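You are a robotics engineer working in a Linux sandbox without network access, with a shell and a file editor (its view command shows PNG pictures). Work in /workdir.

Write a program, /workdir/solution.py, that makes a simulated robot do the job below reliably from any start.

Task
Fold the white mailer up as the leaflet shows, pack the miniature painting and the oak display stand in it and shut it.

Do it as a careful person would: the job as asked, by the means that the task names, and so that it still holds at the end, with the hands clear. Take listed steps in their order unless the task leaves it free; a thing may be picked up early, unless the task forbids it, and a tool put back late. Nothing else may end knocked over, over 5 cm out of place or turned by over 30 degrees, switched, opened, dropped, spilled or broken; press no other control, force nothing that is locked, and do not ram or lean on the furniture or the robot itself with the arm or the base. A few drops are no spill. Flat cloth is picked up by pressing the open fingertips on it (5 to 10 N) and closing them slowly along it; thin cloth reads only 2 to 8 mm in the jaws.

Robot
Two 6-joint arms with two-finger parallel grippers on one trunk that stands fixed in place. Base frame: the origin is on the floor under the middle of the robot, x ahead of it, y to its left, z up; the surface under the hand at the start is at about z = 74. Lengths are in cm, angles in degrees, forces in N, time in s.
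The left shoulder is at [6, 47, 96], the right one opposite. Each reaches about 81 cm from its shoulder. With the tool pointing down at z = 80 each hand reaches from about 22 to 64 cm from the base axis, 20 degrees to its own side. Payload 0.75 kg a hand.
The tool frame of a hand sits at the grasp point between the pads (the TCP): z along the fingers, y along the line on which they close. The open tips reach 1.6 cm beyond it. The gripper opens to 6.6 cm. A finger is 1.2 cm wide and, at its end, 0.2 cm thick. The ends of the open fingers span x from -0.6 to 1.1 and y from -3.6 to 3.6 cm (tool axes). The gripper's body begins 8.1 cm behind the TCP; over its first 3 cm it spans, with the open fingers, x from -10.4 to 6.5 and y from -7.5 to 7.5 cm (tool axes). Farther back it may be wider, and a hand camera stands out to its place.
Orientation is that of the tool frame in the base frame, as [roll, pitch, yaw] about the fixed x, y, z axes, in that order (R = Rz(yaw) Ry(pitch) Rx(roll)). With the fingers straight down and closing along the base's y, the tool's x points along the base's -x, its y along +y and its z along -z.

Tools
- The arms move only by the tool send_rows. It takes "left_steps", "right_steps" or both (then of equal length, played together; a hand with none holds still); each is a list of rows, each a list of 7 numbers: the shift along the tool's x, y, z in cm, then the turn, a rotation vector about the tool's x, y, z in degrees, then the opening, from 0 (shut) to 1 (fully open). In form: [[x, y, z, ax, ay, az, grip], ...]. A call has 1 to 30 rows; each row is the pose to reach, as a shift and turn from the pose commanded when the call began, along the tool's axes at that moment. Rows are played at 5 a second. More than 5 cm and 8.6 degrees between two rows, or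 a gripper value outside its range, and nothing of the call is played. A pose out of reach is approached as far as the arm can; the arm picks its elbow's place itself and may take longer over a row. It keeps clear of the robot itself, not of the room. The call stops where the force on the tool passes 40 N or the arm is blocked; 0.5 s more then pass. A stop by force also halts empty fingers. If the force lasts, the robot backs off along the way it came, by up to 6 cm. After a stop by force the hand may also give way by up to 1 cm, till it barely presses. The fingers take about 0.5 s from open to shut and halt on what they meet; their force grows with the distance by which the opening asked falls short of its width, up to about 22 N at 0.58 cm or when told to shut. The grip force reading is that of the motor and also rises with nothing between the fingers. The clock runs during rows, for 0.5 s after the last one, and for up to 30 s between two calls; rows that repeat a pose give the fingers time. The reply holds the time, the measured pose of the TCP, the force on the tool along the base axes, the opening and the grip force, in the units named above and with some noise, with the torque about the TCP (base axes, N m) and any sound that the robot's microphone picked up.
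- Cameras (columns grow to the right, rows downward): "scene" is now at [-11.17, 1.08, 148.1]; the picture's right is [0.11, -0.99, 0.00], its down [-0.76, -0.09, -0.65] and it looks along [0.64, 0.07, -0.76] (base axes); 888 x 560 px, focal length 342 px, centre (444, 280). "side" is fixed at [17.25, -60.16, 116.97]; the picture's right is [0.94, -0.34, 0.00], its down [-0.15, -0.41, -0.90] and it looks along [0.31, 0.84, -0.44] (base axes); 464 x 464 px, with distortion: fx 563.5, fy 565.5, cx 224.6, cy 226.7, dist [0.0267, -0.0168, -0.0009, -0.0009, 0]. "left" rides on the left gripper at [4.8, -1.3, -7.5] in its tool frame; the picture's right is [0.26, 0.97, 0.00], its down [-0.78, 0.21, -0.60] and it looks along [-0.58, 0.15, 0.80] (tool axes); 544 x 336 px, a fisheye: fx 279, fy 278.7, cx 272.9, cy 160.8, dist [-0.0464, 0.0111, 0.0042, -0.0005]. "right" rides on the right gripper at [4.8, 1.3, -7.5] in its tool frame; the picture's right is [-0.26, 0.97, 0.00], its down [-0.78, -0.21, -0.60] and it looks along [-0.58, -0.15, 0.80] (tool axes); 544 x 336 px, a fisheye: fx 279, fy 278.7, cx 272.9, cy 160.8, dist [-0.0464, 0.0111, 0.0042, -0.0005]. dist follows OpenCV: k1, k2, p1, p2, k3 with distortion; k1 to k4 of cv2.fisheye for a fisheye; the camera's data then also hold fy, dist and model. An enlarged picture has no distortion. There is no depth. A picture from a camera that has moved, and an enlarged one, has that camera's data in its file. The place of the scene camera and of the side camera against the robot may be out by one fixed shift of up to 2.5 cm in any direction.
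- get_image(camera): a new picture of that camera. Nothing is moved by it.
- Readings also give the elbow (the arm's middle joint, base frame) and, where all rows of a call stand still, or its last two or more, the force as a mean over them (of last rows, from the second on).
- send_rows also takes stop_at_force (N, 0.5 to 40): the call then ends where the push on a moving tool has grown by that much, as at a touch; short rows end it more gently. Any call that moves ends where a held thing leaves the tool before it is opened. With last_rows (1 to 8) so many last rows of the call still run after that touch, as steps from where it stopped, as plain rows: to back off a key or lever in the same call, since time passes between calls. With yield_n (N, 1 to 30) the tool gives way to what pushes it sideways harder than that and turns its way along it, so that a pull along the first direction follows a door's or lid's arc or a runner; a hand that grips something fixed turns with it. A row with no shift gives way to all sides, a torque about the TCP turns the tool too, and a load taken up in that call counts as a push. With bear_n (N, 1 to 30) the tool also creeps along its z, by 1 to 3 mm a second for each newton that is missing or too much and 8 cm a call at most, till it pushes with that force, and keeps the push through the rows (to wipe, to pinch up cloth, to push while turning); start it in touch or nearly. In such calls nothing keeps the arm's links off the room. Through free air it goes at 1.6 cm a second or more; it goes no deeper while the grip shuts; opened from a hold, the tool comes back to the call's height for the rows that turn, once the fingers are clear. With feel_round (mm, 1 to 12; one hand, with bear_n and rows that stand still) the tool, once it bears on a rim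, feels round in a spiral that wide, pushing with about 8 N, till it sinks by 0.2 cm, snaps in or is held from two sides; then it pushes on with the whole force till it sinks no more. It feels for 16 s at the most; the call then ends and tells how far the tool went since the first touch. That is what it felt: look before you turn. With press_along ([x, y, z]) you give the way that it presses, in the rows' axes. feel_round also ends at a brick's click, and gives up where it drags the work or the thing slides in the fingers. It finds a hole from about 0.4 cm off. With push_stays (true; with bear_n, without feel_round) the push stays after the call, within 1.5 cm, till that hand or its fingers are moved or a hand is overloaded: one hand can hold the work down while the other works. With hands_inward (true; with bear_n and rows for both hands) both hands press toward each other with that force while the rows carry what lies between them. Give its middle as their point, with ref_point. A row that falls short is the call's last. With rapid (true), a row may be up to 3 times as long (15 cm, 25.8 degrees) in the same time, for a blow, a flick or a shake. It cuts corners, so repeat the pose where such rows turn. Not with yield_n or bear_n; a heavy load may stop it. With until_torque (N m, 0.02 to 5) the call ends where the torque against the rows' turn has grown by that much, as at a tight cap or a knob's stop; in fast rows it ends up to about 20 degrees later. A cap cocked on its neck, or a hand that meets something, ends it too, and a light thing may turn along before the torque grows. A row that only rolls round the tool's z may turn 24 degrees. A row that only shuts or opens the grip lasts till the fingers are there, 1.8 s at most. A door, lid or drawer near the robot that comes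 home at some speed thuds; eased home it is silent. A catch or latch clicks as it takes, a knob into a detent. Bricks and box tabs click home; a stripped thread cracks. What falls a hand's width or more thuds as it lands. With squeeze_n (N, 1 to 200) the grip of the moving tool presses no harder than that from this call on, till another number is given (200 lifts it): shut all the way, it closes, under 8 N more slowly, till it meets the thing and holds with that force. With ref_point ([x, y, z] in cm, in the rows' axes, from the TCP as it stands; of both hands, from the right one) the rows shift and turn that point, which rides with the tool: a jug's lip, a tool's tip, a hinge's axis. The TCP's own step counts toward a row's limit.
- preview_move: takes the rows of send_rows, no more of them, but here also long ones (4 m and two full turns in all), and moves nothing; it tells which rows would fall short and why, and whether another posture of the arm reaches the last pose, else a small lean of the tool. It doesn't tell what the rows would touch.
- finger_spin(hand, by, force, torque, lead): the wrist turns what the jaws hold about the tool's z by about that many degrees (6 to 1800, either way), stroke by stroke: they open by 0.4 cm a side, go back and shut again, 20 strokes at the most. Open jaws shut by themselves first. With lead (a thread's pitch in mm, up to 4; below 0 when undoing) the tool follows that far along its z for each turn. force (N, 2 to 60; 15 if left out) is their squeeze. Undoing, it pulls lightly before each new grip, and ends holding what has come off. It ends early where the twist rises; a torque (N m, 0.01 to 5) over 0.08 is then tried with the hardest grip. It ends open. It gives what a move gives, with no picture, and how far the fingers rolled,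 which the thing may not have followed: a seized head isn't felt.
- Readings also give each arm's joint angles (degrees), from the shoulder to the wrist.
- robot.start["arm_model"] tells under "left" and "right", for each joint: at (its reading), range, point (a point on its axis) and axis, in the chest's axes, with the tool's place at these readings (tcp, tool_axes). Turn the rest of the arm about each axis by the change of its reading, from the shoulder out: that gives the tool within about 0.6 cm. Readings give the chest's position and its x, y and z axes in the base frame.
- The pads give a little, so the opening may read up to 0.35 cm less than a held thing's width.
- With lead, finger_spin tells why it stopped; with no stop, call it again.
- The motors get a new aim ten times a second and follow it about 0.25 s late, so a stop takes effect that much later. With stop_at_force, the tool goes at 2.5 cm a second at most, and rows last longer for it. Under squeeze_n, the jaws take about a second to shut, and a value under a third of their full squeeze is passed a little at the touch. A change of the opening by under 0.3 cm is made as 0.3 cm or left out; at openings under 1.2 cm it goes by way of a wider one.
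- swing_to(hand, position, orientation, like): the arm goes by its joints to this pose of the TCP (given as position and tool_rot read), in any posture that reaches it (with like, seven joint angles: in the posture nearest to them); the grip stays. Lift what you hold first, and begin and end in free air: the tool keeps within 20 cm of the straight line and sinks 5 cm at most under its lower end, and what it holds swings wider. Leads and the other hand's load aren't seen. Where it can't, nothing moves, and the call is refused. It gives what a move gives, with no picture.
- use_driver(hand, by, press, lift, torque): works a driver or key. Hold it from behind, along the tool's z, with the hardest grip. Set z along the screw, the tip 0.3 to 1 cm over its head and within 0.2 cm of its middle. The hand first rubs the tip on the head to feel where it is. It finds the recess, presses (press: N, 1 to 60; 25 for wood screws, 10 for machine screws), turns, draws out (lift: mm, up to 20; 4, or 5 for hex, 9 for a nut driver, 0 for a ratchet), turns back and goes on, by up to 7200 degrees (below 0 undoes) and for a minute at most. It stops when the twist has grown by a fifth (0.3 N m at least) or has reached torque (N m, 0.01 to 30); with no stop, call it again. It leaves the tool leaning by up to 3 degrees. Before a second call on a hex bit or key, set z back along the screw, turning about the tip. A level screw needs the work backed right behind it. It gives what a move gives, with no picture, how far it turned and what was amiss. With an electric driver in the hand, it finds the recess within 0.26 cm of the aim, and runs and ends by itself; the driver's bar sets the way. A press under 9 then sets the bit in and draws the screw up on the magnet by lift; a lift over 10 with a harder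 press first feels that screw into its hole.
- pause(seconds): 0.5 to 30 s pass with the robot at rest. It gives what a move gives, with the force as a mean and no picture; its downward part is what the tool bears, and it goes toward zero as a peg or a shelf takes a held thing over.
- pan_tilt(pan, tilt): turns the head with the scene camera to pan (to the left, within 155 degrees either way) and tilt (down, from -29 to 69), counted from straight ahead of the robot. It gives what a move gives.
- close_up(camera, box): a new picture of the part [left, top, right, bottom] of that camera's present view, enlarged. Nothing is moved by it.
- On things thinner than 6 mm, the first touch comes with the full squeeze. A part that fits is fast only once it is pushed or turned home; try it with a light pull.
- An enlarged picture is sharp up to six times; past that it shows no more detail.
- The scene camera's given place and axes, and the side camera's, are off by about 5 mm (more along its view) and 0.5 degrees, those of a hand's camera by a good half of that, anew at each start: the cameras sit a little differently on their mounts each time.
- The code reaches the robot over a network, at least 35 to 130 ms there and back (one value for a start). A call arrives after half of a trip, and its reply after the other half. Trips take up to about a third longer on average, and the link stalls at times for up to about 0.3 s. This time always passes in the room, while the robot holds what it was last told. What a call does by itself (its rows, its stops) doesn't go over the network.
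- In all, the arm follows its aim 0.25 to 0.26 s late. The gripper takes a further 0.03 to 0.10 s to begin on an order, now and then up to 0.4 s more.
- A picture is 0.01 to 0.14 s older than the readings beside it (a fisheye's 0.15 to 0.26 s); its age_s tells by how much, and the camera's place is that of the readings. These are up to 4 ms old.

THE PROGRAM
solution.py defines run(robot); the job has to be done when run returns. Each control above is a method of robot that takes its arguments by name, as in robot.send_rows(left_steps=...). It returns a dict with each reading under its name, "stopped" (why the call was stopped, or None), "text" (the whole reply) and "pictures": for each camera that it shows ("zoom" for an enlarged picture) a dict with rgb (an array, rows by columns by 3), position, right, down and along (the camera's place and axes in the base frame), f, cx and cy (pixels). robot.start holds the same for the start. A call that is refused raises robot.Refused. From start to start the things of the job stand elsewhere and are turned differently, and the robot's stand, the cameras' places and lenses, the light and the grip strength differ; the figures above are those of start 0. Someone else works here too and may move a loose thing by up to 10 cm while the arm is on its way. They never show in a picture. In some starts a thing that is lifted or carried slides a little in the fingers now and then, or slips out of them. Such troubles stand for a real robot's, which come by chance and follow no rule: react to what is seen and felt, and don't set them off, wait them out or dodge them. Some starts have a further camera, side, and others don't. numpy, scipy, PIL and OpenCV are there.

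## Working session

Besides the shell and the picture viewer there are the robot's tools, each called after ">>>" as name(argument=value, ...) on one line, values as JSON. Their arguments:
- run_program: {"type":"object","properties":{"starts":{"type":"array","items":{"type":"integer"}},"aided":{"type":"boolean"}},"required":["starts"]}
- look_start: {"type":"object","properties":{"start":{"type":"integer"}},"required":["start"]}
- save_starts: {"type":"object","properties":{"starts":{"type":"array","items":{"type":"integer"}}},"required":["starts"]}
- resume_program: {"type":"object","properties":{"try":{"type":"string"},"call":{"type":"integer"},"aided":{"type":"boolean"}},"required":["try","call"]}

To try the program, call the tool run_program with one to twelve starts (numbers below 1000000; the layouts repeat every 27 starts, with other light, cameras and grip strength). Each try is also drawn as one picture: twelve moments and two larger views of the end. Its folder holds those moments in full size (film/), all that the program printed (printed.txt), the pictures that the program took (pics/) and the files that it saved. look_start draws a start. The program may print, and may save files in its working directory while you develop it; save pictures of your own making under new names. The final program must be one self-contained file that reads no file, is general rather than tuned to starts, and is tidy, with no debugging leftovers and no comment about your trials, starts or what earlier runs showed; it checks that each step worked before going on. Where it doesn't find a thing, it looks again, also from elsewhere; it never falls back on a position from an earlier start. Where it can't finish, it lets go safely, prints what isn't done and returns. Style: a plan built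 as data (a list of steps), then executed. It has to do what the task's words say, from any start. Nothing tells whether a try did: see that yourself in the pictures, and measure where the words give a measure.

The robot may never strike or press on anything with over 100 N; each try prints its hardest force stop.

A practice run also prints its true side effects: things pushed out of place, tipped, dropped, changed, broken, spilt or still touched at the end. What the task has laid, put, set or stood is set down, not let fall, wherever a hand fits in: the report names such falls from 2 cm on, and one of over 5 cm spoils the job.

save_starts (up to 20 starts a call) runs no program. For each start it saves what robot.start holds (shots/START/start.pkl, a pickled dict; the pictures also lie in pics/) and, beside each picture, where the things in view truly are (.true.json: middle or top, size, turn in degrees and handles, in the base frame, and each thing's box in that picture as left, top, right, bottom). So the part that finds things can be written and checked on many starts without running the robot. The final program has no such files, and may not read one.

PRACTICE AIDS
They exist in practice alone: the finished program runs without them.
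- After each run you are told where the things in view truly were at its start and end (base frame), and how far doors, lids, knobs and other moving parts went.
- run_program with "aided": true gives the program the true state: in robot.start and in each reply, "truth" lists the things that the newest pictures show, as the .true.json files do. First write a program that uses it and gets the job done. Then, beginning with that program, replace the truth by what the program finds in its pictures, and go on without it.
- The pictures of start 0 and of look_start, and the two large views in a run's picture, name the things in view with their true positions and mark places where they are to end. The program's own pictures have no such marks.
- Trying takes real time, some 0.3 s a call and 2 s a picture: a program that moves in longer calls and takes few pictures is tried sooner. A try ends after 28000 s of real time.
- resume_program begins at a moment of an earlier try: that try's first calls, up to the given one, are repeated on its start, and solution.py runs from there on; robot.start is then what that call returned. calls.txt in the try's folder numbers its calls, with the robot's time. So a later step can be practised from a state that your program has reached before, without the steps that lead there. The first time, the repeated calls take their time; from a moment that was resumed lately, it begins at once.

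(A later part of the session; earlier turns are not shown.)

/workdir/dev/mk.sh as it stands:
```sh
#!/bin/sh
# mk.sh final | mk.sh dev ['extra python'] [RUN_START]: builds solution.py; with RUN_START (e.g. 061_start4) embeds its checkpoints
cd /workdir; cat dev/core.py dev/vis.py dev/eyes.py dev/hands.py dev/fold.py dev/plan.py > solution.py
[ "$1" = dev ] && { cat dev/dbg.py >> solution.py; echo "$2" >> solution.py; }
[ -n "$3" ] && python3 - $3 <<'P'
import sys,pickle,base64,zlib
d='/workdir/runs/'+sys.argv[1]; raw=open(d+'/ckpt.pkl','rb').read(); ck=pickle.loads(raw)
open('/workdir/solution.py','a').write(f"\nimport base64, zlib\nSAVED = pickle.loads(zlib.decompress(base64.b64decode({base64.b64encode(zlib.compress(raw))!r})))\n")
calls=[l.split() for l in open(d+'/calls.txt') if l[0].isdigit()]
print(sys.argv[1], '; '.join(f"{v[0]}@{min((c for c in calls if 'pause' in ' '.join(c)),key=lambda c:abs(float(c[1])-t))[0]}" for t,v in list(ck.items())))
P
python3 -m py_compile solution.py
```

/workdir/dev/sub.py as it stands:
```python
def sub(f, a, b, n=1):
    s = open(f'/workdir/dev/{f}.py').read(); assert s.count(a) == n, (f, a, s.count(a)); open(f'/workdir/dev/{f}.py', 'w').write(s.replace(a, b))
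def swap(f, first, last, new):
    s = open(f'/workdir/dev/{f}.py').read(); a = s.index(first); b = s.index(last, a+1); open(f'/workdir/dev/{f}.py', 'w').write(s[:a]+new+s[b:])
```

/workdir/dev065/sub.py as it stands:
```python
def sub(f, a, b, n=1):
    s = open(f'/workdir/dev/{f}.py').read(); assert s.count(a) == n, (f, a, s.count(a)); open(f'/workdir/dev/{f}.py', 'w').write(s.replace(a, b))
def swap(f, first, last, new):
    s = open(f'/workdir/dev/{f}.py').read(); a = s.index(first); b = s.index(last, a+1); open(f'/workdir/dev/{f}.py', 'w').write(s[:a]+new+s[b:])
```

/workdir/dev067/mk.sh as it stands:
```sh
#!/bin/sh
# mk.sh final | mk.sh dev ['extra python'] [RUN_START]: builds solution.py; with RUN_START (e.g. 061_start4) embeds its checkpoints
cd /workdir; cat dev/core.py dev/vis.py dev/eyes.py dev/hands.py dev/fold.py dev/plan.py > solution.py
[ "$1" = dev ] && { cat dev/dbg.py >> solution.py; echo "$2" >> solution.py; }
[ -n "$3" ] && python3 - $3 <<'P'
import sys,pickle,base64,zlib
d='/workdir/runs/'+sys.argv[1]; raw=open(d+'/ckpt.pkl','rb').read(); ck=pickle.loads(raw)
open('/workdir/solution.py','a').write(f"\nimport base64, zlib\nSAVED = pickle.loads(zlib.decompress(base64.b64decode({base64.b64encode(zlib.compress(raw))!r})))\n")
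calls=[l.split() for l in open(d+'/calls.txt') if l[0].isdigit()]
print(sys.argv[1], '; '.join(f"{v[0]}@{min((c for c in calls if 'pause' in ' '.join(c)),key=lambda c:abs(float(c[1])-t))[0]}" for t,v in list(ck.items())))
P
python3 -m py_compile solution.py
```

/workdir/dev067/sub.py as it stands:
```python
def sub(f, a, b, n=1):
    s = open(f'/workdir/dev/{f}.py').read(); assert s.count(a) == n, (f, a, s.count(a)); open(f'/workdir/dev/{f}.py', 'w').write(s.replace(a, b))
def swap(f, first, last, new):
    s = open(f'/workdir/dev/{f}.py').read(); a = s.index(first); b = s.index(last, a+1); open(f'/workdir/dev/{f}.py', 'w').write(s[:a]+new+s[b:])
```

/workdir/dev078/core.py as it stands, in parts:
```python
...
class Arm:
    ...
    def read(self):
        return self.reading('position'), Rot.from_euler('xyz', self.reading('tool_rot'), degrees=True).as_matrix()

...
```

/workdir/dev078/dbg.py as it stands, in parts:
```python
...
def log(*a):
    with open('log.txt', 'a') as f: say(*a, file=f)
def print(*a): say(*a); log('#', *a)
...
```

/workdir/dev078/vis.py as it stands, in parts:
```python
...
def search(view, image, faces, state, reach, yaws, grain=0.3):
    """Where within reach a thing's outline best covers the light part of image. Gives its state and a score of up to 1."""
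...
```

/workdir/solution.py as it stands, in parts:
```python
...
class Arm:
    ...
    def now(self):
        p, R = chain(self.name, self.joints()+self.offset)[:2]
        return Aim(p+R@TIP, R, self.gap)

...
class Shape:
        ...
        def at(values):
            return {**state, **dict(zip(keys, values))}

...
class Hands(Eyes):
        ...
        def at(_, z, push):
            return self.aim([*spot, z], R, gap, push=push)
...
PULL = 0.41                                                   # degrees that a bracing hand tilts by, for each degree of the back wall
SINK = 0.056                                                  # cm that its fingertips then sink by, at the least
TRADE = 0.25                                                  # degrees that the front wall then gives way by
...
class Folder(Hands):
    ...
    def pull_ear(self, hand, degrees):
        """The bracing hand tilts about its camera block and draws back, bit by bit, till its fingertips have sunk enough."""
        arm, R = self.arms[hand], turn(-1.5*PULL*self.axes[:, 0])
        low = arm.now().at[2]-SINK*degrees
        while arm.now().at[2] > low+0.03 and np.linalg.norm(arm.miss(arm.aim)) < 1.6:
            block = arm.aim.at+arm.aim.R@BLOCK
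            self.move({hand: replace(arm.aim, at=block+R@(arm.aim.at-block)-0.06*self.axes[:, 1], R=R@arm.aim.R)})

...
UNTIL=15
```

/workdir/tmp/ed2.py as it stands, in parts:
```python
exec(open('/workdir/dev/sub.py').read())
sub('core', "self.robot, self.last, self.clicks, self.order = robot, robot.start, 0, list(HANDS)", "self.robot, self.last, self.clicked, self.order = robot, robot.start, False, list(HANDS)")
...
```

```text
truly, parts that move: white mailer right outer wall turns from 90 (shut) to 0 (open) degrees: -0 at the start, -0.1 to 0.9 on the way, 0.6 at the end; white mailer right wall top turns from 90 (shut) to 0 (open) degrees: 0 at the start, -0.3 to 1.4 on the way, 0.2 at the end; white mailer right inner wall turns from 90 (shut) to 0 (open) degrees: 0 at the start, 0 to 51 on the way, 22.3 at the end; white mailer right back ear turns from 90 (shut) to 0 (open) degrees: 0 at the start, -1.2 to 134.2 on the way, 79.7 at the end; white mailer right front ear turns from 90 (shut) to 0 (open) degrees: -0 at the start, -6.4 to 145.3 on the way, 86.7 at the end; white mailer back wall turns from 90 (shut) to 0 (open) degrees: -0 at the start, -0.1 to 138.2 on the way, 87.4 at the end; white mailer right lid wing turns from 90 (shut) to 0 (open) degrees: 0 at the start, 0 to 0.1 on the way, 0.1 at the end; white mailer front wall turns from 90 (shut) to 0 (open) degrees: 0 at the start, 0 to 139.2 on the way, 87.5 at the end
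All done.

start 181: the program ran to its end; ended at 890 s after 487 calls; force stops 0; side effects: none; picture: runs/079_start181/film.png
truly, at the start (base frame, cm): white mailer middle [32.3, 6.8, 74.1], turned -110.0 degrees; miniature painting middle [52.6, 30.0, 74.9], turned 148.0 degrees; white mailer inside top [32.6, 6.7, 74.3], turned -110.0 degrees; oak display stand middle [33.9, -21.3, 74.8], turned -28.0 degrees; white mailer left inner wall middle [38.7, 24.5, 74.1], turned to 0.0 degrees (shut 90.0, open 0.0); white mailer left wall top middle [37.6, 21.4, 74.1], turned to 0.0 degrees (shut 90.0, open 0.0); white mailer right outer wall middle [28.1, -4.8, 74.1], turned to -0.0 degrees (shut 90.0, open 0.0); white mailer right wall top middle [27.0, -7.9, 74.1], turned to 0.0 degrees (shut 90.0, open 0.0); white mailer left outer wall middle [36.4, 18.4, 74.1], turned to -0.0 degrees (shut 90.0, open 0.0); white mailer right inner wall middle [25.9, -10.9, 74.1], turned to 0.0 degrees (shut 90.0, open 0.0); white mailer right back ear middle [36.3, -6.9, 74.1], turned to 0.0 degrees (shut 90.0, open 0.0); white mailer right front ear middle [20.4, -1.1, 74.1], turned to -0.0 degrees (shut 90.0, open 0.0); white mailer left back ear middle [44.1, 14.7, 74.1], turned to 0.0 degrees (shut 90.0, open 0.0); white mailer left front ear middle [28.2, 20.5, 74.1], turned to -0.0 degrees (shut 90.0, open 0.0); white mailer back wall middle [40.4, 3.9, 74.1], turned to -0.0 degrees (shut 90.0, open 0.0); white mailer front wall middle [24.2, 9.7, 74.1], turned to 0.0 degrees (shut 90.0, open 0.0)
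truly, at the end (base frame, cm): white mailer middle [37.4, 4.2, 74.1], turned -83.0 degrees; miniature painting middle [41.2, 49.5, 74.9], turned 180.0 degrees; white mailer inside top [37.8, 4.2, 74.3], turned -83.0 degrees; oak display stand middle [48.2, -25.3, 74.8], turned -1.0 degrees; white mailer left lid wing middle [42.4, 15.2, 85.6], turned to -3.3 degrees (shut 90.0, open 0.0); white mailer left wall top middle [36.3, 13.2, 80.1], turned to 80.4 degrees (shut 90.0, open 0.0); white mailer right inner wall middle [39.6, -14.2, 75.4], turned to 23.3 degrees (shut 90.0, open 0.0); white mailer right lid wing middle [44.8, -5.4, 85.6], turned to 0.2 degrees (shut 90.0, open 0.0); white mailer left outer wall middle [36.3, 13.5, 77.1], turned to 89.6 degrees (shut 90.0, open 0.0); white mailer left back ear middle [39.6, 13.5, 77.1], turned to 89.5 degrees (shut 90.0, open 0.0); white mailer left inner wall middle [36.4, 12.8, 77.3], turned to 98.8 degrees (shut 90.0, open 0.0); white mailer left front ear middle [33.1, 12.8, 77.1], turned to 89.5 degrees (shut 90.0, open 0.0); white mailer right wall top middle [39.3, -11.3, 74.2], turned to 0.2 degrees (shut 90.0, open 0.0); white mailer tuck flap middle [44.0, 5.0, 93.6], turned to 0.1 degrees (shut 90.0, open 0.0); white mailer right front ear middle [35.2, -5.3, 77.1], turned to 86.9 degrees (shut 90.0, open 0.0); white mailer right outer wall middle [38.9, -8.0, 74.2], turned to 0.5 degrees (shut 90.0, open 0.0)
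truly, parts that move: white mailer left inner wall turns from 90 (shut) to 0 (open) degrees: 0 at the start, 0 to 109.3 on the way, 98.8 at the end; white mailer left wall top turns from 90 (shut) to 0 (open) degrees: 0 at the start, -0.1 to 97.6 on the way, 80.4 at the end; white mailer right outer wall turns from 90 (shut) to 0 (open) degrees: -0 at the start, -0 to 0.7 on the way, 0.5 at the end; white mailer right wall top turns from 90 (shut) to 0 (open) degrees: 0 at the start, -0.1 to 0.6 on the way, 0.2 at the end; white mailer left outer wall turns from 90 (shut) to 0 (open) degrees: -0 at the start, -0 to 90.4 on the way, 89.6 at the end; white mailer right inner wall turns from 90 (shut) to 0 (open) degrees: 0 at the start, 0 to 52.1 on the way, 23.3 at the end; white mailer right back ear turns from 90 (shut) to 0 (open) degrees: 0 at the start, -1.2 to 137.2 on the way, 81.6 at the end; white mailer right front ear turns from 90 (shut) to 0 (open) degrees: -0 at the start, -6.7 to 145.8 on the way, 86.9 at the end
All done.
```

```bash
cd /workdir && python3 - <<'P'
import glob,re
for d in sorted(glob.glob('runs/079_*')):
    L=open(d+'/log.txt').read().split('\n')
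    try: a=next(i for i,l in enumerate(L) if l.startswith('== 14'))
    except StopIteration: continue
    b=next((i for i,l in enumerate(L) if l.startswith('== 15')),len(L))
    out=[]
    for l in L[a:b]:
        m=re.search(r'scene ok.* f=(\d+)/(\d+) b=(\d+)/(\d+)',l)
        if m: out.append('%s/%s,%s/%s'%m.groups())
        elif 'pull_ear:' in l:
            t=re.search(r'tilt(\d+)',l); out.append('p'+(f'(t{t[1]})' if t else ''))
        elif 'brace:10' in l and 'unbrace' not in l: out.append('BRACE')
        elif 'raise_side:13' in l: out.append('RAISE')
        elif 'click' in l: out.append('CLICK')
        elif l.startswith('#'): out.append('['+l[2:8]+']')
    print(d[5:].replace('_start',' '), ' '.join(out)[:620])
P
```

```text
079 1043 BRACE 89/89,80/79 p p(t1) p p p p p 87/88,85/84 p(t1) p p p p 86/86,89/89 86/86,89/89 RAISE 85/86,89/88 84/86,89/88 CLICK 87/87,89/87 [All do]
079 1071 BRACE 89/88,77/77 p p p(t1) p p p p p p 86/85,87/88 86/85,87/88 RAISE 86/86,88/87 85/86,88/87 CLICK 87/87,89/87 [All do]
079 1183 BRACE 90/90,77/76 p p(t1) p p p(t2) p(t1) p p p p p 87/87,90/89 BRACE 91/91,83/82 p p(t1) p(t1) p(t2) p p p p p 89/89,92/91 BRACE 88/88,87/85 88/88,87/85 RAISE 89/88,88/87 89/88,89/87 CLICK 87/89,89/87 [All do]
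079 1239 BRACE 86/87,79/78 p p(t1) p p p p p p 84/84,86/86 84/84,86/86 RAISE 85/85,87/86 85/85,88/86 CLICK 87/87,89/87 [All do]
079 1267 BRACE 89/90,82/80 p p(t1) p p p p p p 87/88,91/89 BRACE 90/91,85/82 p p p(t1) p p 89/89,89/87 89/89,89/87 RAISE 89/90,89/87 89/90,90/87 CLICK 88/89,90/88 [All do]
079 1295 BRACE 89/90,79/78 p p(t1) p p p p p p p p 86/86,90/90 BRACE 92/92,82/81 p p(t1) p p(t2) p(t2) p(t1) p p(t1) p p 90/90,93/92 BRACE 89/89,82/82 p(t1) p p p p p p 87/87,88/88 87/87,88/88 RAISE 87/88,89/88 87/88,89/88 CLICK 87/88,89/87 [All do]
079 181 BRACE 88/89,78/77 p p(t1) p p p p p p p 84/84,89/88 BRACE 91/92,85/84 p p(t1) p(t1) p p p 91/91,90/89 BRACE 86/86,87/86 86/86,87/86 RAISE 86/88,87/85 86/88,87/85 CLICK 87/88,89/87 [All do]
079 213 BRACE 86/87,82/82 p p p(t1) p p p 86/85,87/87 86/85,87/87 RAISE 86/86,88/87 86/86,88/87 CLICK 87/88,89/87 [All do]
079 241 BRACE 89/90,82/80 p p(t1) p p p p 88/88,88/86 88/88,88/86 RAISE 89/89,88/86 89/89,88/86 CLICK 88/89,90/88 [All do]
079 274 BRACE 92/91,74/74 p p(t1) p p p p p p p p p p 87/86,89/89 87/86,89/89 RAISE 86/87,90/89 86/87,90/89 CLICK 87/87,89/88 [All do]
079 305 BRACE 92/91,76/77 p p(t1) p p p p p p p p p 87/86,90/91 87/86,90/91 RAISE 88/88,90/90 87/88,90/90 CLICK 88/88,91/90 [All do]
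079 58 BRACE 91/91,76/76 p p(t1) p(t1) p p p p p p p 88/87,88/89 88/87,88/89 RAISE 88/88,88/89 88/88,89/89 CLICK 87/88,89/88 [All do]
```

```bash
cd /workdir && for s in 1295 1267; do awk '/^== 14/{p=1} /raise_side/{p=0} p' runs/079_start$s/log.txt | grep -E "pull_ear|square_walls|look#|brace" | cut -c1-170 | head -48; echo; done
```

```text
  look#53 left ok 41 0.61 err -0.05,0.18,-0.02,-0.09,-0.06,0.48 at 37.85,3.83,-88.90 off -0.1,-0.1,-0.9
732 brace:10 r 9.30,1.53,3.79 m-0.0,-0.1,-0.1 gap3.58 g0 F12,-4,7 
734 brace:11 r 9.02,4.20,3.73 m0.3,0.0,-0.1 gap3.58 g0 F11,-8,6 f=91
740 brace:13 r 8.67,3.99,3.00 m0.3,-0.1,-0.5 gap0.33 g9 F8,-8,10 b=77 RbE=97
750 square_walls:3 r 8.89,4.02,2.94 m0.0,0.0,-0.0 gap0.2 g28 F8,-4,0 
  look#54 scene ok 262 0.88 err 0.02,0.01,-0.01,0.00,-0.00,-0.21 at 38.05,3.97,-87.39 off -0.0,0.1,-0.4 f=89/90 b=79/78 lid=-0/-0 Lout=-0/0 Ltop=3/0 Lin=22/24
752 pull_ear:6 r 9.11,3.58,2.95 m0.0,-0.1,-0.1 gap0.2 g28 F0,-2,-2 RbE=91
752 pull_ear:6 r 9.07,3.63,2.99 m0.1,-0.2,-0.3 gap0.2 g27 F5,-4,0 box 38.1,4.0,-87 tilt1
753 pull_ear:6 r 9.07,3.63,2.99 m0.1,-0.3,-0.4 gap0.2 g28 F-10,6,-1 
754 pull_ear:6 r 9.10,3.62,2.99 m0.0,-0.4,-0.5 gap0.2 g28 F-5,4,2 
755 pull_ear:6 r 9.08,3.49,2.88 m0.1,-0.4,-0.5 gap0.2 g28 F6,-3,8 box 38.1,3.9,-87 b=79 f=89
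756 pull_ear:6 r 9.11,3.41,2.80 m0.0,-0.4,-0.5 gap0.2 g28 F1,0,8 
756 pull_ear:6 r 9.08,3.31,2.70 m0.1,-0.4,-0.5 gap0.2 g28 F6,-4,9 b=82
757 pull_ear:6 r 9.08,3.15,2.51 m0.1,-0.4,-0.4 gap0.2 g28 F-0,-1,7 b=86 f=87
758 pull_ear:6 r 9.08,3.09,2.45 m0.1,-0.4,-0.4 gap0.2 g28 F-3,2,8 
759 pull_ear:6 r 9.09,2.95,2.27 m0.0,-0.4,-0.4 gap0.2 g28 F-1,-1,8 b=90
760 square_walls:3 r 9.02,2.93,2.34 m0.1,0.0,-0.1 gap0.2 g28 F10,-5,1 
  look#55 scene ok 243 0.76 err 0.06,0.03,-0.00,0.01,0.01,-0.11 at 37.98,4.08,-87.17 off -0.1,0.1,-0.2 f=86/86 b=90/90 lid=-0/-0 Lout=0/0 Ltop=1/0 Lin=23/24
762 unbrace:2 r 9.13,3.04,2.41 m0.1,-0.1,-0.1 gap3.0 g0 F5,-2,-0 b=80 f=85 RbE=82
764 unbrace:3 r 9.09,0.50,10.09 m0.1,-0.1,0.2 gap3.0 g0 F1,0,-9 
  look#56 left ok 40 0.59 err -0.31,0.12,0.09,-0.01,-0.05,0.22 at 38.18,3.98,-87.36 off -0.0,-0.0,-0.4
776 brace:10 r 9.19,1.99,2.90 m0.1,-0.0,-0.1 gap3.48 g0 F11,-7,6 
777 brace:11 r 9.11,3.96,2.80 m0.2,0.1,-0.0 gap3.48 g0 F12,-9,6 f=92
781 brace:13 r 8.96,3.99,2.58 m0.0,0.0,-0.1 gap0.25 g10 F-0,-4,-1 
791 square_walls:3 r 8.95,4.09,2.60 m-0.0,0.0,-0.0 gap0.2 g28 F6,-2,0 
  look#57 scene ok 264 0.87 err -0.05,0.00,-0.01,-0.00,-0.00,-0.06 at 38.26,4.10,-86.17 off -0.0,0.1,-0.2 f=92/92 b=82/81 lid=-0/-0 Lout=-0/0 Ltop=2/0 Lin=22/24
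794 pull_ear:6 r 9.07,3.81,2.63 m0.1,-0.1,-0.1 gap0.2 g28 F7,-6,-0 
794 pull_ear:6 r 9.06,3.80,2.63 m0.1,-0.2,-0.2 gap0.2 g28 F-1,0,-1 box 38.2,4.1,-85 tilt1
795 pull_ear:6 r 9.08,3.80,2.63 m0.1,-0.3,-0.3 gap0.2 g28 F-1,-1,4 RbE=91
796 pull_ear:6 r 9.07,3.83,2.64 m0.1,-0.4,-0.5 gap0.2 g28 F3,-2,8 box 38.2,4.1,-85 tilt2
797 pull_ear:6 r 9.04,3.84,2.61 m0.1,-0.5,-0.5 gap0.2 g28 F-6,5,8 box 38.2,4.1,-86 tilt2
797 pull_ear:6 r 9.04,3.68,2.50 m0.1,-0.4,-0.5 gap0.2 g28 F-4,3,8 box 38.2,4.1,-86 tilt1 b=83
798 pull_ear:6 r 9.07,3.46,2.30 m0.1,-0.3,-0.4 gap0.2 g28 F4,-2,9 box 38.2,4.1,-86 b=87
799 pull_ear:6 r 9.03,3.48,2.31 m0.1,-0.5,-0.5 gap0.2 g28 F10,-5,10 box 38.2,4.1,-86 tilt1
800 pull_ear:6 r 9.02,3.46,2.29 m0.1,-0.5,-0.6 gap0.2 g28 F-8,6,9 box 38.2,4.1,-86
801 pull_ear:6 r 9.04,3.26,2.08 m0.1,-0.4,-0.5 gap0.2 g28 F-2,3,7 b=91 f=90
801 square_walls:3 r 9.05,3.21,2.08 m-0.0,0.1,-0.0 gap0.2 g28 F5,-3,0 
  look#58 scene ok 267 0.84 err 0.02,0.02,-0.00,0.01,0.00,-0.07 at 38.12,4.21,-86.07 off -0.1,0.1,-0.1 f=90/90 b=93/92 lid=-1/-0 Lout=0/0 Ltop=1/0 Lin=22/24
804 unbrace:2 r 9.14,3.34,2.12 m0.0,0.0,-0.0 gap3.0 g0 F-1,-1,-2 box 38.4,4.2,-85 b=80 f=88 RbE=82
806 unbrace:3 r 9.15,0.82,9.95 m0.0,-0.1,0.1 gap3.0 g0 F2,2,-8 f=83
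  look#59 left ok 42 0.63 err -0.26,0.20,0.02,-0.03,-0.06,-0.12 at 38.30,4.07,-86.00 off -0.1,-0.1,-1.0
818 brace:10 r 9.31,2.05,2.78 m-0.0,-0.1,-0.0 gap3.6 g0 F11,-6,7 
819 brace:11 r 9.12,3.60,2.83 m0.2,0.1,-0.1 gap3.6 g0 F12,-9,7 f=87
823 brace:13 r 8.89,3.73,2.71 m0.1,-0.1,-0.2 gap0.25 g10 F5,-4,1 RbE=93
833 square_walls:3 r 8.98,3.70,2.69 m-0.0,0.0,-0.0 gap0.2 g28 F8,-3,1 
  look#60 scene ok 268 0.87 err 0.01,0.00,-0.00,0.00,-0.00,-0.05 at 38.34,4.19,-85.25 off -0.1,0.1,-0.2 f=89/89 b=82/82 lid=-0/-0 Lout=0/0 Ltop=2/0 Lin=22/24
835 pull_ear:6 r 9.01,3.53,2.72 m0.1,-0.1,-0.1 gap0.2 g28 F8,-7,1 box 38.4,4.3,-85 tilt1
836 pull_ear:6 r 9.00,3.55,2.72 m0.1,-0.2,-0.2 gap0.2 g28 F-7,3,0 

  look#56 left ok 48 0.77 err 0.01,0.10,-0.03,-0.08,-0.06,0.08 at 37.65,4.33,-88.10 off 0.1,0.2,-0.1
804 brace:10 r 9.49,1.45,3.35 m-0.2,-0.1,0.2 gap3.58 g0 F13,-6,7 
806 brace:11 r 9.33,4.02,3.45 m-0.0,0.2,0.1 gap3.58 g0 F13,-9,7 f=90
811 brace:13 r 8.87,3.82,2.68 m0.1,0.1,-0.2 gap0.29 g11 F9,-9,8 box 37.8,3.8,-88 b=79 RbE=92
822 square_walls:3 r 8.93,3.83,2.60 m0.0,0.0,0.0 gap0.19 g22 F1,-0,1 
  look#57 scene ok 236 0.82 err 0.01,0.09,-0.00,-0.00,-0.00,0.11 at 37.94,4.12,-87.70 off 0.0,0.3,0.3 f=89/90 b=82/80 lid=0/0 Lout=-0/0 Ltop=1/0 Lin=22/23
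824 pull_ear:6 r 8.74,3.50,2.62 m0.0,-0.1,-0.1 gap0.19 g22 F9,-6,2 
825 pull_ear:6 r 8.76,3.56,2.60 m-0.0,-0.3,-0.2 gap0.19 g22 F-3,1,-1 box 37.9,3.8,-88 tilt1
826 pull_ear:6 r 8.76,3.46,2.55 m-0.0,-0.3,-0.3 gap0.21 g22 F10,-4,6 box 37.9,3.8,-88
827 pull_ear:6 r 8.74,3.39,2.47 m0.0,-0.3,-0.3 gap0.21 g22 F-1,1,4 b=82
827 pull_ear:6 r 8.72,3.31,2.34 m0.0,-0.3,-0.3 gap0.21 g22 F0,-1,6 b=84
828 pull_ear:6 r 8.75,3.21,2.28 m0.0,-0.3,-0.3 gap0.21 g22 F8,-4,4 b=86
829 pull_ear:6 r 8.75,3.19,2.26 m0.0,-0.4,-0.4 gap0.19 g22 F-2,4,6 
830 pull_ear:6 r 8.76,3.01,2.09 m-0.0,-0.3,-0.3 gap0.21 g22 F-4,3,5 b=89 f=88
831 square_walls:3 r 8.78,2.99,2.08 m-0.0,0.0,0.0 gap0.19 g22 F8,-4,0 
  look#58 scene ok 221 0.78 err 0.00,0.09,-0.00,-0.00,-0.00,0.03 at 37.91,4.16,-87.95 off 0.1,0.3,0.1 f=87/88 b=91/89 lid=-0/0 Lout=-0/0 Ltop=1/0 Lin=23/23
834 unbrace:2 r 8.79,3.17,2.19 m-0.0,-0.1,-0.1 gap3.01 g0 F4,-1,1 b=81 RbE=81
836 unbrace:3 r 8.74,0.65,9.61 m0.0,-0.2,0.5 gap3.01 g0 F2,0,-9 f=83
  look#59 left ok 49 0.78 err -0.17,-0.06,0.03,-0.06,-0.07,-0.55 at 38.04,4.20,-87.53 off 0.0,0.3,0.5
848 brace:10 r 9.34,1.95,2.99 m-0.0,0.0,-0.2 gap3.6 g0 F6,-5,6 
849 brace:11 r 9.35,3.78,2.68 m-0.1,0.1,0.1 gap3.6 g0 F12,-9,6 f=90
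854 brace:13 r 8.90,3.69,2.51 m0.1,0.1,-0.0 gap0.26 g10 F1,-5,1 RbE=91
864 square_walls:3 r 8.94,3.77,2.53 m0.0,-0.0,-0.0 gap0.19 g22 F-1,2,-2 
  look#60 scene ok 237 0.81 err -0.03,0.04,-0.01,-0.00,0.00,0.07 at 38.27,4.06,-87.45 off 0.2,0.3,0.6 f=90/91 b=85/82 lid=-1/0 Lout=-1/0 Ltop=2/0 Lin=23/23
866 pull_ear:6 r 8.80,3.56,2.52 m-0.0,-0.1,-0.1 gap0.19 g22 F4,-4,1 
867 pull_ear:6 r 8.80,3.56,2.53 m-0.0,-0.2,-0.2 gap0.19 g22 F-3,0,-1 
868 pull_ear:6 r 8.81,3.55,2.52 m-0.0,-0.3,-0.3 gap0.19 g22 F1,0,2 box 38.1,3.8,-88 tilt1
869 pull_ear:6 r 8.77,3.41,2.36 m0.0,-0.3,-0.3 gap0.19 g22 F0,0,4 box 38.1,3.8,-88 b=85
870 pull_ear:6 r 8.80,3.27,2.23 m-0.0,-0.2,-0.2 gap0.19 g22 F2,-0,-0 b=87
871 square_walls:3 r 8.79,3.27,2.23 m0.0,-0.0,-0.0 gap0.19 g22 F-12,7,-3 
  look#61 scene ok 219 0.78 err 0.04,0.11,-0.00,-0.00,-0.00,-0.13 at 38.19,4.06,-87.50 off 0.1,0.3,0.5 f=89/89 b=89/87 lid=-0/0 Lout=-0/0 Ltop=1/0 Lin=23/23
  look#62 scene ok 219 0.78 err 0.03,-0.01,-0.00,-0.00,-0.00,-0.06 at 38.18,4.05,-87.51 off 0.1,0.2,0.5 f=89/89 b=89/87 lid=-0/0 Lout=-0/0 Ltop=1/0 Lin=23/23
```

```bash
cd /workdir && python3 - <<'P'
import glob,re
import numpy as np
rows=[]
for d in sorted(glob.glob('runs/079_*')):
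    L=open(d+'/log.txt').read().split('\n'); prev=None; z=None; pulled=False; jumps=[]; lz=None
    for l in L:
        m=re.search(r'(square_walls:3|pull_ear:6) r [\d.]+,[\d.]+,([\d.]+)',l)
        if m:
            z=float(m[2])
            if 'pull_ear' in l: pulled=True; jumps.append(round(lz-z,2))
            lz=z
        m=re.search(r'scene ok.* f=(\d+)/(\d+) b=(\d+)/(\d+)',l)
        if m and z:
            cur=(z,*map(int,m.groups()))
            if pulled and prev:
                print(d[14:], f'sunk {prev[0]-z:.2f} b {prev[4]}->{cur[4]} (meas {prev[3]}->{cur[3]}) f {prev[2]}->{cur[2]}', jumps); rows.append((prev[0]-z,cur[3]-prev[3]))
            prev=cur; pulled=False; jumps=[]
r=np.array(rows); print(np.polyfit(r[:,1],r[:,0],1), r[:,0].sum()/r[:,1].sum())
P
```

```text
1043 sunk 0.42 b 79->84 (meas 80->85) f 89->88 [0.08, 0.05, 0.02, 0.01, 0.01, 0.14, 0.14]
1043 sunk 0.25 b 84->89 (meas 85->89) f 88->86 [-0.24, 0.23, 0.01, 0.13, 0.18]
1071 sunk 0.65 b 77->88 (meas 77->87) f 88->85 [-0.04, 0.03, -0.02, 0.0, 0.09, 0.28, 0.11, 0.01, 0.17]
1183 sunk 0.74 b 76->89 (meas 77->90) f 90->87 [0.02, -0.02, -0.01, -0.01, -0.04, 0.12, 0.12, 0.14, 0.19, 0.06, 0.16]
1183 sunk 0.51 b 82->91 (meas 83->92) f 91->89 [0.01, -0.02, -0.02, 0.0, 0.0, 0.13, 0.04, 0.11, 0.24]
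1239 sunk 0.49 b 78->86 (meas 79->86) f 87->84 [0.0, -0.02, -0.02, 0.09, 0.14, 0.08, 0.09, 0.12]
1267 sunk 0.52 b 80->89 (meas 82->91) f 90->88 [-0.02, 0.02, 0.05, 0.08, 0.13, 0.06, 0.02, 0.17]
1267 sunk 0.30 b 82->87 (meas 85->89) f 91->89 [0.01, -0.01, 0.01, 0.16, 0.13]
1295 sunk 0.60 b 78->90 (meas 79->90) f 90->86 [-0.01, -0.04, 0.0, 0.0, 0.11, 0.08, 0.1, 0.19, 0.06, 0.18]
1295 sunk 0.52 b 81->92 (meas 82->93) f 92->90 [-0.03, 0.0, 0.0, -0.01, 0.03, 0.11, 0.2, -0.01, 0.02, 0.21]
1295 sunk 0.33 b 82->88 (meas 82->88) f 89->87 [-0.03, 0.0, -0.01, 0.09, -0.01, 0.18, 0.12]
181 sunk 0.60 b 77->88 (meas 78->89) f 89->84 [-0.01, -0.02, -0.01, 0.11, 0.02, 0.08, 0.18, 0.1, 0.18]
181 sunk 0.29 b 84->89 (meas 85->90) f 92->91 [0.03, -0.02, -0.01, 0.11, 0.04, 0.14]
213 sunk 0.37 b 82->87 (meas 82->87) f 87->85 [0.0, 0.02, -0.02, 0.04, 0.19, 0.14]
241 sunk 0.35 b 80->86 (meas 82->88) f 90->88 [-0.01, -0.01, 0.02, 0.11, 0.1, 0.15]
274 sunk 0.85 b 74->89 (meas 74->89) f 91->86 [0.04, 0.01, -0.01, 0.0, 0.11, 0.08, 0.11, 0.16, 0.02, 0.04, 0.21, 0.11]
305 sunk 0.82 b 77->91 (meas 76->90) f 91->86 [-0.02, 0.0, 0.01, 0.03, 0.14, 0.04, 0.06, 0.15, 0.11, 0.15, 0.13]
58 sunk 0.75 b 76->89 (meas 76->88) f 91->87 [0.0, -0.01, 0.0, 0.11, 0.1, 0.15, 0.06, 0.1, 0.11, 0.12]
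[0.05059484 0.07870054] 0.05961783439490446
```

```bash
cd /workdir && python3 - <<'P'
exec(open('dev/sub.py').read())
sub('fold',"SINK = 0.056                                                  # cm that its fingertips then sink by, at the least","SINK = 0.043                                                  # cm that its fingertips then sink by, at the least")
sub('fold',"while arm.now().at[2] > low+0.03 and","while arm.now().at[2] > low and")
P
mkdir -p dev080 && cp dev/{core,vis,eyes,hands,fold,plan,dbg}.py dev080/ && sh dev/mk.sh final && cp solution.py tmp/final080.py && wc solution.py && python3 -m pyflakes solution.py; python3 -c "
for s in (2001,2029,2057,2085,2113,2141,2169,2197,2225,2253,2281,2309): print(s, s%27, end='; ')"
```

```text
 1784 10019 92395 solution.py
2001 3; 2029 4; 2057 5; 2085 6; 2113 7; 2141 8; 2169 9; 2197 10; 2225 11; 2253 12; 2281 13; 2309 14; 
python3.13: No module named pyflakes
```

```bash
cd /workdir && cat dev/core.py
```

```text
"""Folds the white mailer as its leaflet shows, packs the painting and the stand, and shuts the lid.

Card springs back, so each crease is bent past its goal and held there for a while. The mailer is tracked as a model of hinged
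panels whose edges are laid on the pictures; the same fits tell the errors of the cameras and of the arms' joints.
The mailer's frame has its origin on the table under the middle of its floor, X to the right and Y toward the lid.
"""
import re
import warnings
from dataclasses import dataclass, field, replace
from functools import cached_property
from itertools import product
from typing import Callable

import cv2
import numpy as np
from scipy.spatial.transform import Rotation as Rot

warnings.filterwarnings('ignore', message='Gimbal lock')
HANDS = ('left', 'right')
SIDE = {'left': -1, 'right': 1}
OTHER = {'left': 'right', 'right': 'left'}
TABLE = 74.0
X, Y, UP = np.eye(3)
PLACE = ('x', 'y', 'yaw')
CAMERA = ('cam x', 'cam y', 'cam z', 'cam rx', 'cam ry', 'cam rz')


class Failed(Exception):
    """A move or a look that did not work out."""


# ---------------------------------------------------------------- geometry
def sind(a):
    return np.sin(np.radians(a))


def cosd(a):
    return np.cos(np.radians(a))


def unit(v):
    return np.array(v, float)/np.linalg.norm(v)


def rot(axis, deg):
    c, s = cosd(deg), sind(deg)
    return np.array({'x': [[1, 0, 0], [0, c, -s], [0, s, c]], 'y': [[c, 0, s], [0, 1, 0], [-s, 0, c]], 'z': [[c, -s, 0], [s, c, 0], [0, 0, 1]]}[axis])


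def rotvec(R):
    return np.degrees(Rot.from_matrix(R).as_rotvec())


def turn(v):
    return Rot.from_rotvec(np.radians(v)).as_matrix()


def blend(A, B, f):
    return A@turn(f*rotvec(A.T@B))


def frame(z, x):
    """Tool axes with the fingers along z and the tool's x as near to x as can be."""
    z = unit(z)
    x = unit(np.array(x, float)-z*(np.array(x, float)@z))
    return np.column_stack([x, np.cross(z, x), z])


def pose(s, outward, backward, spin):
    """Tool axes, in the mailer's frame, for a hand that leans to side s and to the lid; spin turns the tool's x from that side to the lid."""
    z = unit([-s*np.tan(np.radians(outward)), -np.tan(np.radians(backward)), -1])
    return turn(np.degrees(np.arccos(-z[2]))*unit(np.cross(-UP, z)+1e-9))@frame(-UP, [s*cosd(spin), sind(spin), 0])


# ---------------------------------------------------------------- the arms
SHOULDER = {'left': np.array([6., 47, 96]), 'right': np.array([6., -47, 96])}
UPPER, FORE, HAND, CRANK = 30.594, 30.0, 19.97, 11.31
LOW, HIGH = np.array([-175, -104, 13, -174, -104, -174.]), np.array([175, 69.7, 177, 174, 125, 174.])
LAG = np.array([0.17, 1.0, 0.45, 0.2, 0.27, 0.25])            # degrees that friction holds each joint back
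SAG = np.array([0, 0.025, 0.015, 0.09, 0.07, 0])              # degrees per cm of the hand's lever
STIFF = np.array([250, 300, 780, 100, 400, 30.])              # N cm per degree
TIP = np.array([0.33, 0, 1.62])                               # between the fingers' ends, in the tool frame
BLOCK = np.array([4.47, 0, -9.12])                            # from there to the edge of the hand camera's block
OPEN = 6.6
BODY = np.array([*product((-3.2, 3.2), (-7.5, 7.5), (-7.2, -10.2)), *product((-10.4, 6.5), (-2.5, 2.5), (-9.4, -14)),
                 *product((-3, 3), (-3, 3), (-23,))])         # corners of the hand, in the tool frame
FURNITURE = np.array([[(-99, -99, 0), (17, 99, 83.3)], [(-99, -99, 0), (99, -36, 91)], [(-99, 61, 0), (99, 99, 200)],
                      [(63, -10, 0), (99, 32, 100)], [(-99, -99, 0), (99, 99, TABLE)]])     # own plate, counter, wall, leaflet, table


def ik(hand, p, R, near=None):
    """Joint angles for a pose of the TCP, or None."""
    s, w = SIDE[hand], p-HAND*R[:, 2]-SHOULDER[hand]
    d = np.linalg.norm(w)
    if d >= UPPER+FORE:
        return None
    swivel, tilt = np.degrees([np.arctan2(w[1], w[0]), np.arctan2(np.hypot(w[0], w[1]), w[2])])
    a, b = (np.degrees(np.arccos((u*u+d*d-v*v)/(2*u*d))) for u, v in ((UPPER, FORE), (FORE, UPPER)))
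    M = (rot('z', swivel)@rot('y', tilt+b)).T@R
    wrist = np.degrees([s*np.arctan2(M[1, 2], M[0, 2]), np.arccos(np.clip(M[2, 2], -1, 1)), s*np.arctan2(M[2, 1], -M[2, 0])])
    q = np.array([s*swivel, tilt-a-CRANK, a+b+CRANK, *wrist])
    if near is None:
        return q
    return min(((v-near+180) % 360-180+near for v in (q, flip(q))), key=lambda v: np.abs(v-near).sum())


def flip(q):
    """The same pose with the wrist bent the other way."""
    return (q*[1, 1, 1, 1, -1, 1]+[180, 180, 180, 0, 180, 0]) % 360-180


def within(q):
    return q is not None and bool(np.all(q >= LOW) and np.all(q <= HIGH))


def chain(hand, q):
    """The TCP, the tool's axes, and a point and the axis of every joint."""
    s, shoulder = SIDE[hand], SHOULDER[hand]
    base = rot('z', s*q[0])
    fore = base@rot('y', q[1]+q[2])
    rolled = fore@rot('z', s*q[3])
    R = rolled@rot('y', q[4])@rot('z', s*q[5])
    elbow = shoulder+UPPER*(base@rot('y', q[1]+CRANK))[:, 2]
    wrist = elbow+FORE*fore[:, 2]
    return (wrist+HAND*R[:, 2], R, np.array([shoulder, shoulder, elbow, wrist, wrist, wrist]),
            np.array([s*UP, base[:, 1], base[:, 1], s*fore[:, 2], rolled[:, 1], s*R[:, 2]]))


@dataclass
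class Aim:
    """Where a hand is to be: at is the end of the finger on the tool's side (-1 or 1; 0 for between the two)."""
    at: np.ndarray
    R: np.ndarray
    gap: float = OPEN
    side: int = 0
    push: np.ndarray = field(default_factory=lambda: np.zeros(3))     # the force that it is to bear with
    bite: float = 0.                                                  # how much narrower than gap the jaws are told to go

    def tip(self, side=0):
        return self.at+self.R[:, 1]*(side-self.side)*self.gap/2

    def shifted(self, by, **changes):
        return replace(self, at=self.at+by, **changes)

    def eased(self, **changes):
        return replace(self, push=np.zeros(3), **changes)

    def outline(self):
        """Points on the edges of the finger that is meant, or of both."""
        b = np.arange(0, 5.8, 0.15)
        return np.concatenate([np.column_stack([x, s*y, -b])@self.R.T+self.tip(s) for s in ([self.side] if self.side else [-1, 1])
                               for x in (-0.52-0.32*b, 0.52+0.19*b) for y in (0.08*b, 0.1+0.45*b)])

    def toward(self, goal, f):
        at, gap, push, bite = (a+f*(b-a) for a, b in ((self.tip(goal.side), goal.at), (self.gap, goal.gap), (self.push, goal.push), (self.bite, goal.bite)))
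        return Aim(at, blend(self.R, goal.R, f), gap, goal.side, push, bite)


class Arm:
    """One arm's readings, and what is known of their errors."""

    def __init__(self, rig, name):
        self.rig, self.name = rig, name
        self.offset = np.zeros(6)                                     # from the read to the true joint angles
        self.trail = np.array([-LAG, LAG])                            # what a joint trails by, going up and going down
        self.command, self.aim = (*self.read(), self.gap/OPEN), self.now()

    def reading(self, what):
        return np.array(self.rig.last[f'{self.name}_{what}'], float)

    def read(self):
        return self.reading('position'), Rot.from_euler('xyz', self.reading('tool_rot'), degrees=True).as_matrix()

    @property
    def gap(self):
        return float(self.reading('finger_gap'))

    @property
    def squeeze(self):
        return float(self.reading('gripper_force'))

    def joints(self):
        raw = np.delete(self.reading('joint angles'), 2)
        q = ik(self.name, *self.read(), raw)
        return raw if q is None or np.abs(q-raw).max() > 1.5 else q

    def now(self):
        p, R = chain(self.name, self.joints()+self.offset)[:2]
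        return Aim(p+R@TIP, R, self.gap)

    def miss(self, aim):
        return aim.at-self.now().tip(aim.side)

    def solve(self, aim, near=None):
        q = ik(self.name, aim.tip()-aim.R@TIP, aim.R, near)
        return None if q is None else q-self.offset

    def reach(self, aim, near=None):
        q = self.solve(aim, near)
        if not within(q):
            raise Failed(f'the {self.name} hand cannot reach {aim.at.round(1)}')
        return q

    def cramp(self, *aims):
        """0 for an easy path; more the nearer it comes to the end of a joint's range or to the furniture."""
        q, worst = None, 0
        for aim in aims:
            q = self.solve(aim, q)
            if not within(q):
                return np.inf
            body = (aim.tip()+(BODY-TIP)@aim.R.T)[:, None]
            clear = np.maximum(FURNITURE[:, 0]-body, body-FURNITURE[:, 1]).max(2).min(0)
            room = np.array([*np.minimum(q-LOW, HIGH-q)/15, (q[2]-CRANK)/50, q[4]/25, *clear/3.5])
            worst = max(worst, np.sum(np.clip(1-room, 0, None)**2))
        return worst

    def row(self, aim, q, way):
        """The pose and grip to command so that the soft joints, going this way, end up at q."""
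        _, R, points, axes = chain(self.name, q)
        weight, load = (np.sum(np.cross(at-points, force)*axes, 1) for at, force in ((points[3]+9*R[:, 2]-R[:, 0], -UP), (aim.at, aim.push)))
        trail = SAG*weight+self.trail[0]*(1+way)/2+self.trail[1]*(1-way)/2
        return (*chain(self.name, np.clip(q-trail+load/STIFF, LOW, HIGH))[:2], np.clip((aim.gap-aim.bite)/OPEN, 0, 1))

    def rows(self, aims):
        """The rows for some aims, the joint angles at the last, and the way that each joint goes there."""
        q, rows = self.joints(), []
        for aim in aims:
            last, q = q, self.reach(aim, q)
            way = np.clip((q-last)/0.1, -1, 1)
            rows.append(self.row(aim, q, way))
        return rows, q, way


class Rig:
    """Moves the two arms."""

    def __init__(self, robot):
        self.robot, self.last, self.order = robot, robot.start, list(HANDS)
        self.locking, self.locked = None, set()                       # the side that is being locked, and those whose tabs have clicked
        self.arms = {name: Arm(self, name) for name in HANDS}

    def call(self, control, **arguments):
        try:
            reply = getattr(self.robot, control)(**arguments)
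        except self.robot.Refused as refusal:
            raise Failed(f'{control} was refused: {refusal}') from None
        if 'left_position' in reply:
            self.last = reply
        if self.locking and 'click' in reply['text']:
            self.locked.add(self.locking)
        return reply

    def wait(self, seconds):
        end = self.last['time']+seconds
        while self.call('pause', seconds=max(end-self.last['time'], 0.5))['stopped'] and self.last['time'] < end:
            self.anchor()

    def swing_joints(self, arm, p, R, like):
        self.call('swing_to', hand=arm.name, position=p.tolist(), orientation=Rot.from_matrix(R).as_euler('xyz', degrees=True).tolist(),
                  like=np.insert(like, 2, 0).tolist())
        arm.command = p, R, arm.command[2]

    def swing(self, hand, aim, flipped=False):
        """Goes to an aim joint by joint; flipped bends the wrist the other way."""
        arm = self.arms[hand]
        q = arm.reach(aim)
        if flipped:
            q = arm.reach(aim, flip(q))
        self.swing_joints(arm, *arm.row(aim, q, 0)[:2], q)
        arm.aim = arm.aim.eased(at=aim.tip(), R=aim.R, side=0)
        if self.last['stopped']:
            self.halt(self.last['stopped'])

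    def anchor(self):
        """A stop, or a high force, puts the measured pose in place of the commanded one: this commands it anew."""
        for _ in range(3):
            stopped = False
            for arm in self.arms.values():
                try:
                    self.swing_joints(arm, *arm.command[:2], arm.joints())
                    stopped = stopped or self.last['stopped']
                except Failed:
                    arm.command = (*arm.read(), arm.command[2])
            if not stopped:
                return
        for arm in self.arms.values():
            arm.command = (*arm.read(), arm.command[2])

    def halt(self, why):
        for arm in self.arms.values():
            arm.aim = replace(arm.now(), bite=arm.aim.bite)
            arm.command = arm.row(arm.aim, arm.joints(), 0)
        self.anchor()
        raise Failed(why)

    def send(self, rows, **options):
        """Plays each arm's rows, with further ones between any that lie too far apart."""
        done = {arm: [arm.command] for arm in rows}
        while next(iter(rows.values())):
            if any(np.linalg.norm(r[0][0]-done[arm][-1][0]) > 4.8 or np.linalg.norm(rotvec(done[arm][-1][1].T@r[0][1])) > 8.3
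                   for arm, r in rows.items()):
                for arm, r in rows.items():
                    p, R, _ = done[arm][-1]
                    r.insert(0, ((p+r[0][0])/2, blend(R, r[0][1], 0.5), r[0][2]))
            else:
                for arm, r in rows.items():
                    done[arm].append(r.pop(0))
        first, end = 1, len(next(iter(done.values())))
        while first < end:
            last, steps = min(first+30, end), {}
            for arm, r in done.items():
                p0, R0, _ = arm.command
                steps[arm.name+'_steps'] = [[*((p-p0)@R0).tolist(), *rotvec(R0.T@R).tolist(), float(grip)] for p, R, grip in r[first:last]]
            stopped = self.call('send_rows', **steps, **options)['stopped']
            slack = re.search(r'row (\d+).*held thing left', stopped or '')      # card that eases between the fingers counts as such
            if slack:
                last = min(first+int(slack[1]), last)
            elif stopped or 'out of reach' in self.last['text']:
                self.halt(stopped or 'a pose is out of reach')
            for arm, r in done.items():
                arm.command = r[last-1]
            if slack or any(np.linalg.norm(arm.reading('contact_force')) > 38 for arm in self.arms.values()):
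                self.anchor()
            first = last

    def move(self, ways, step=2., spin=5., hold=0, free=False, **options):
        """Takes each hand named in ways through its aims, in step with the other. A free move also shows how the joints trail."""
        self.order.sort(key=lambda hand: hand in ways)
        ways = {self.arms[hand]: way if isinstance(way, list) else [way] for hand, way in ways.items()}
        aims = {arm: [arm.aim] for arm in ways}
        for i in range(max(map(len, ways.values()))):
            legs = {arm: (aims[arm][-1], way[min(i, len(way)-1)]) for arm, way in ways.items()}
            n = int(np.ceil(max(max(np.linalg.norm(b.at-a.tip(b.side))/step, np.linalg.norm(rotvec(a.R.T@b.R))/spin,
                                    np.linalg.norm(b.push-a.push)/10, abs(b.side*(b.gap-a.gap))/0.6, 0.1) for a, b in legs.values())))
            for arm, (a, b) in legs.items():
                aims[arm] += [a.toward(b, (k+1)/n) for k in range(n)]
        plans, before = {arm: arm.rows(aims[arm][1:]) for arm in ways}, {arm: arm.joints() for arm in ways}
        self.send({arm: rows+rows[-1:]*hold for arm, (rows, _, _) in plans.items()}, **options)
        for arm, (_, q, way) in plans.items():
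            arm.aim = aims[arm][-1]
            for j in np.nonzero(free & (np.abs(way) == 1) & (np.abs(arm.joints()-before[arm]) > 0.3))[0]:
                arm.trail[int(way[j] < 0), j] += 0.4*np.clip(arm.joints()[j]-q[j], -0.5, 0.5)

    def travel(self, ways, **options):
        """A move through free air, on which the wrist rolls the way that its range allows."""
        paths = {hand: [] for hand in ways}
        for hand, way in ways.items():
            arm = self.arms[hand]
            start, q = arm.aim, arm.joints()
            for goal in way if isinstance(way, list) else [way]:
                end = arm.reach(goal)
                paths[hand] += [replace(start.toward(goal, f), R=chain(hand, q+f*(end-q)+arm.offset)[1]) for f in (0.25, 0.5, 0.75)]+[goal]
                start, q = goal, end
        self.move(paths, step=4., spin=7.5, free=True, **options)

    def track(self, hand, aims):
        """Goes from aim to aim, and takes the miss at each into account for the next."""
        miss = np.zeros(3)
        for aim in aims:
            self.move({hand: aim.shifted(miss)}, step=0.6)
            miss += np.clip(0.7*self.arms[hand].miss(aim), -0.3, 0.3)

    def grip(self, hand, aim, squeeze):
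        """Closes the jaws, and waits till they stand still."""
        self.move({hand: aim}, squeeze_n=squeeze, hold=3)
        for _ in range(5):
            gap = self.arms[hand].gap
            self.wait(0.5)
            if gap-self.arms[hand].gap < 0.1:
                break

    def firm(self, hand):
        """Pushes on till the hand is where it was aimed."""
        arm = self.arms[hand]
        goal, way = arm.aim, unit(arm.aim.push)
        for _ in range(3):
            if arm.miss(goal)@way > 0.1:
                self.move({hand: arm.aim.shifted(min(arm.miss(goal)@way, 0.6)*way)})
```

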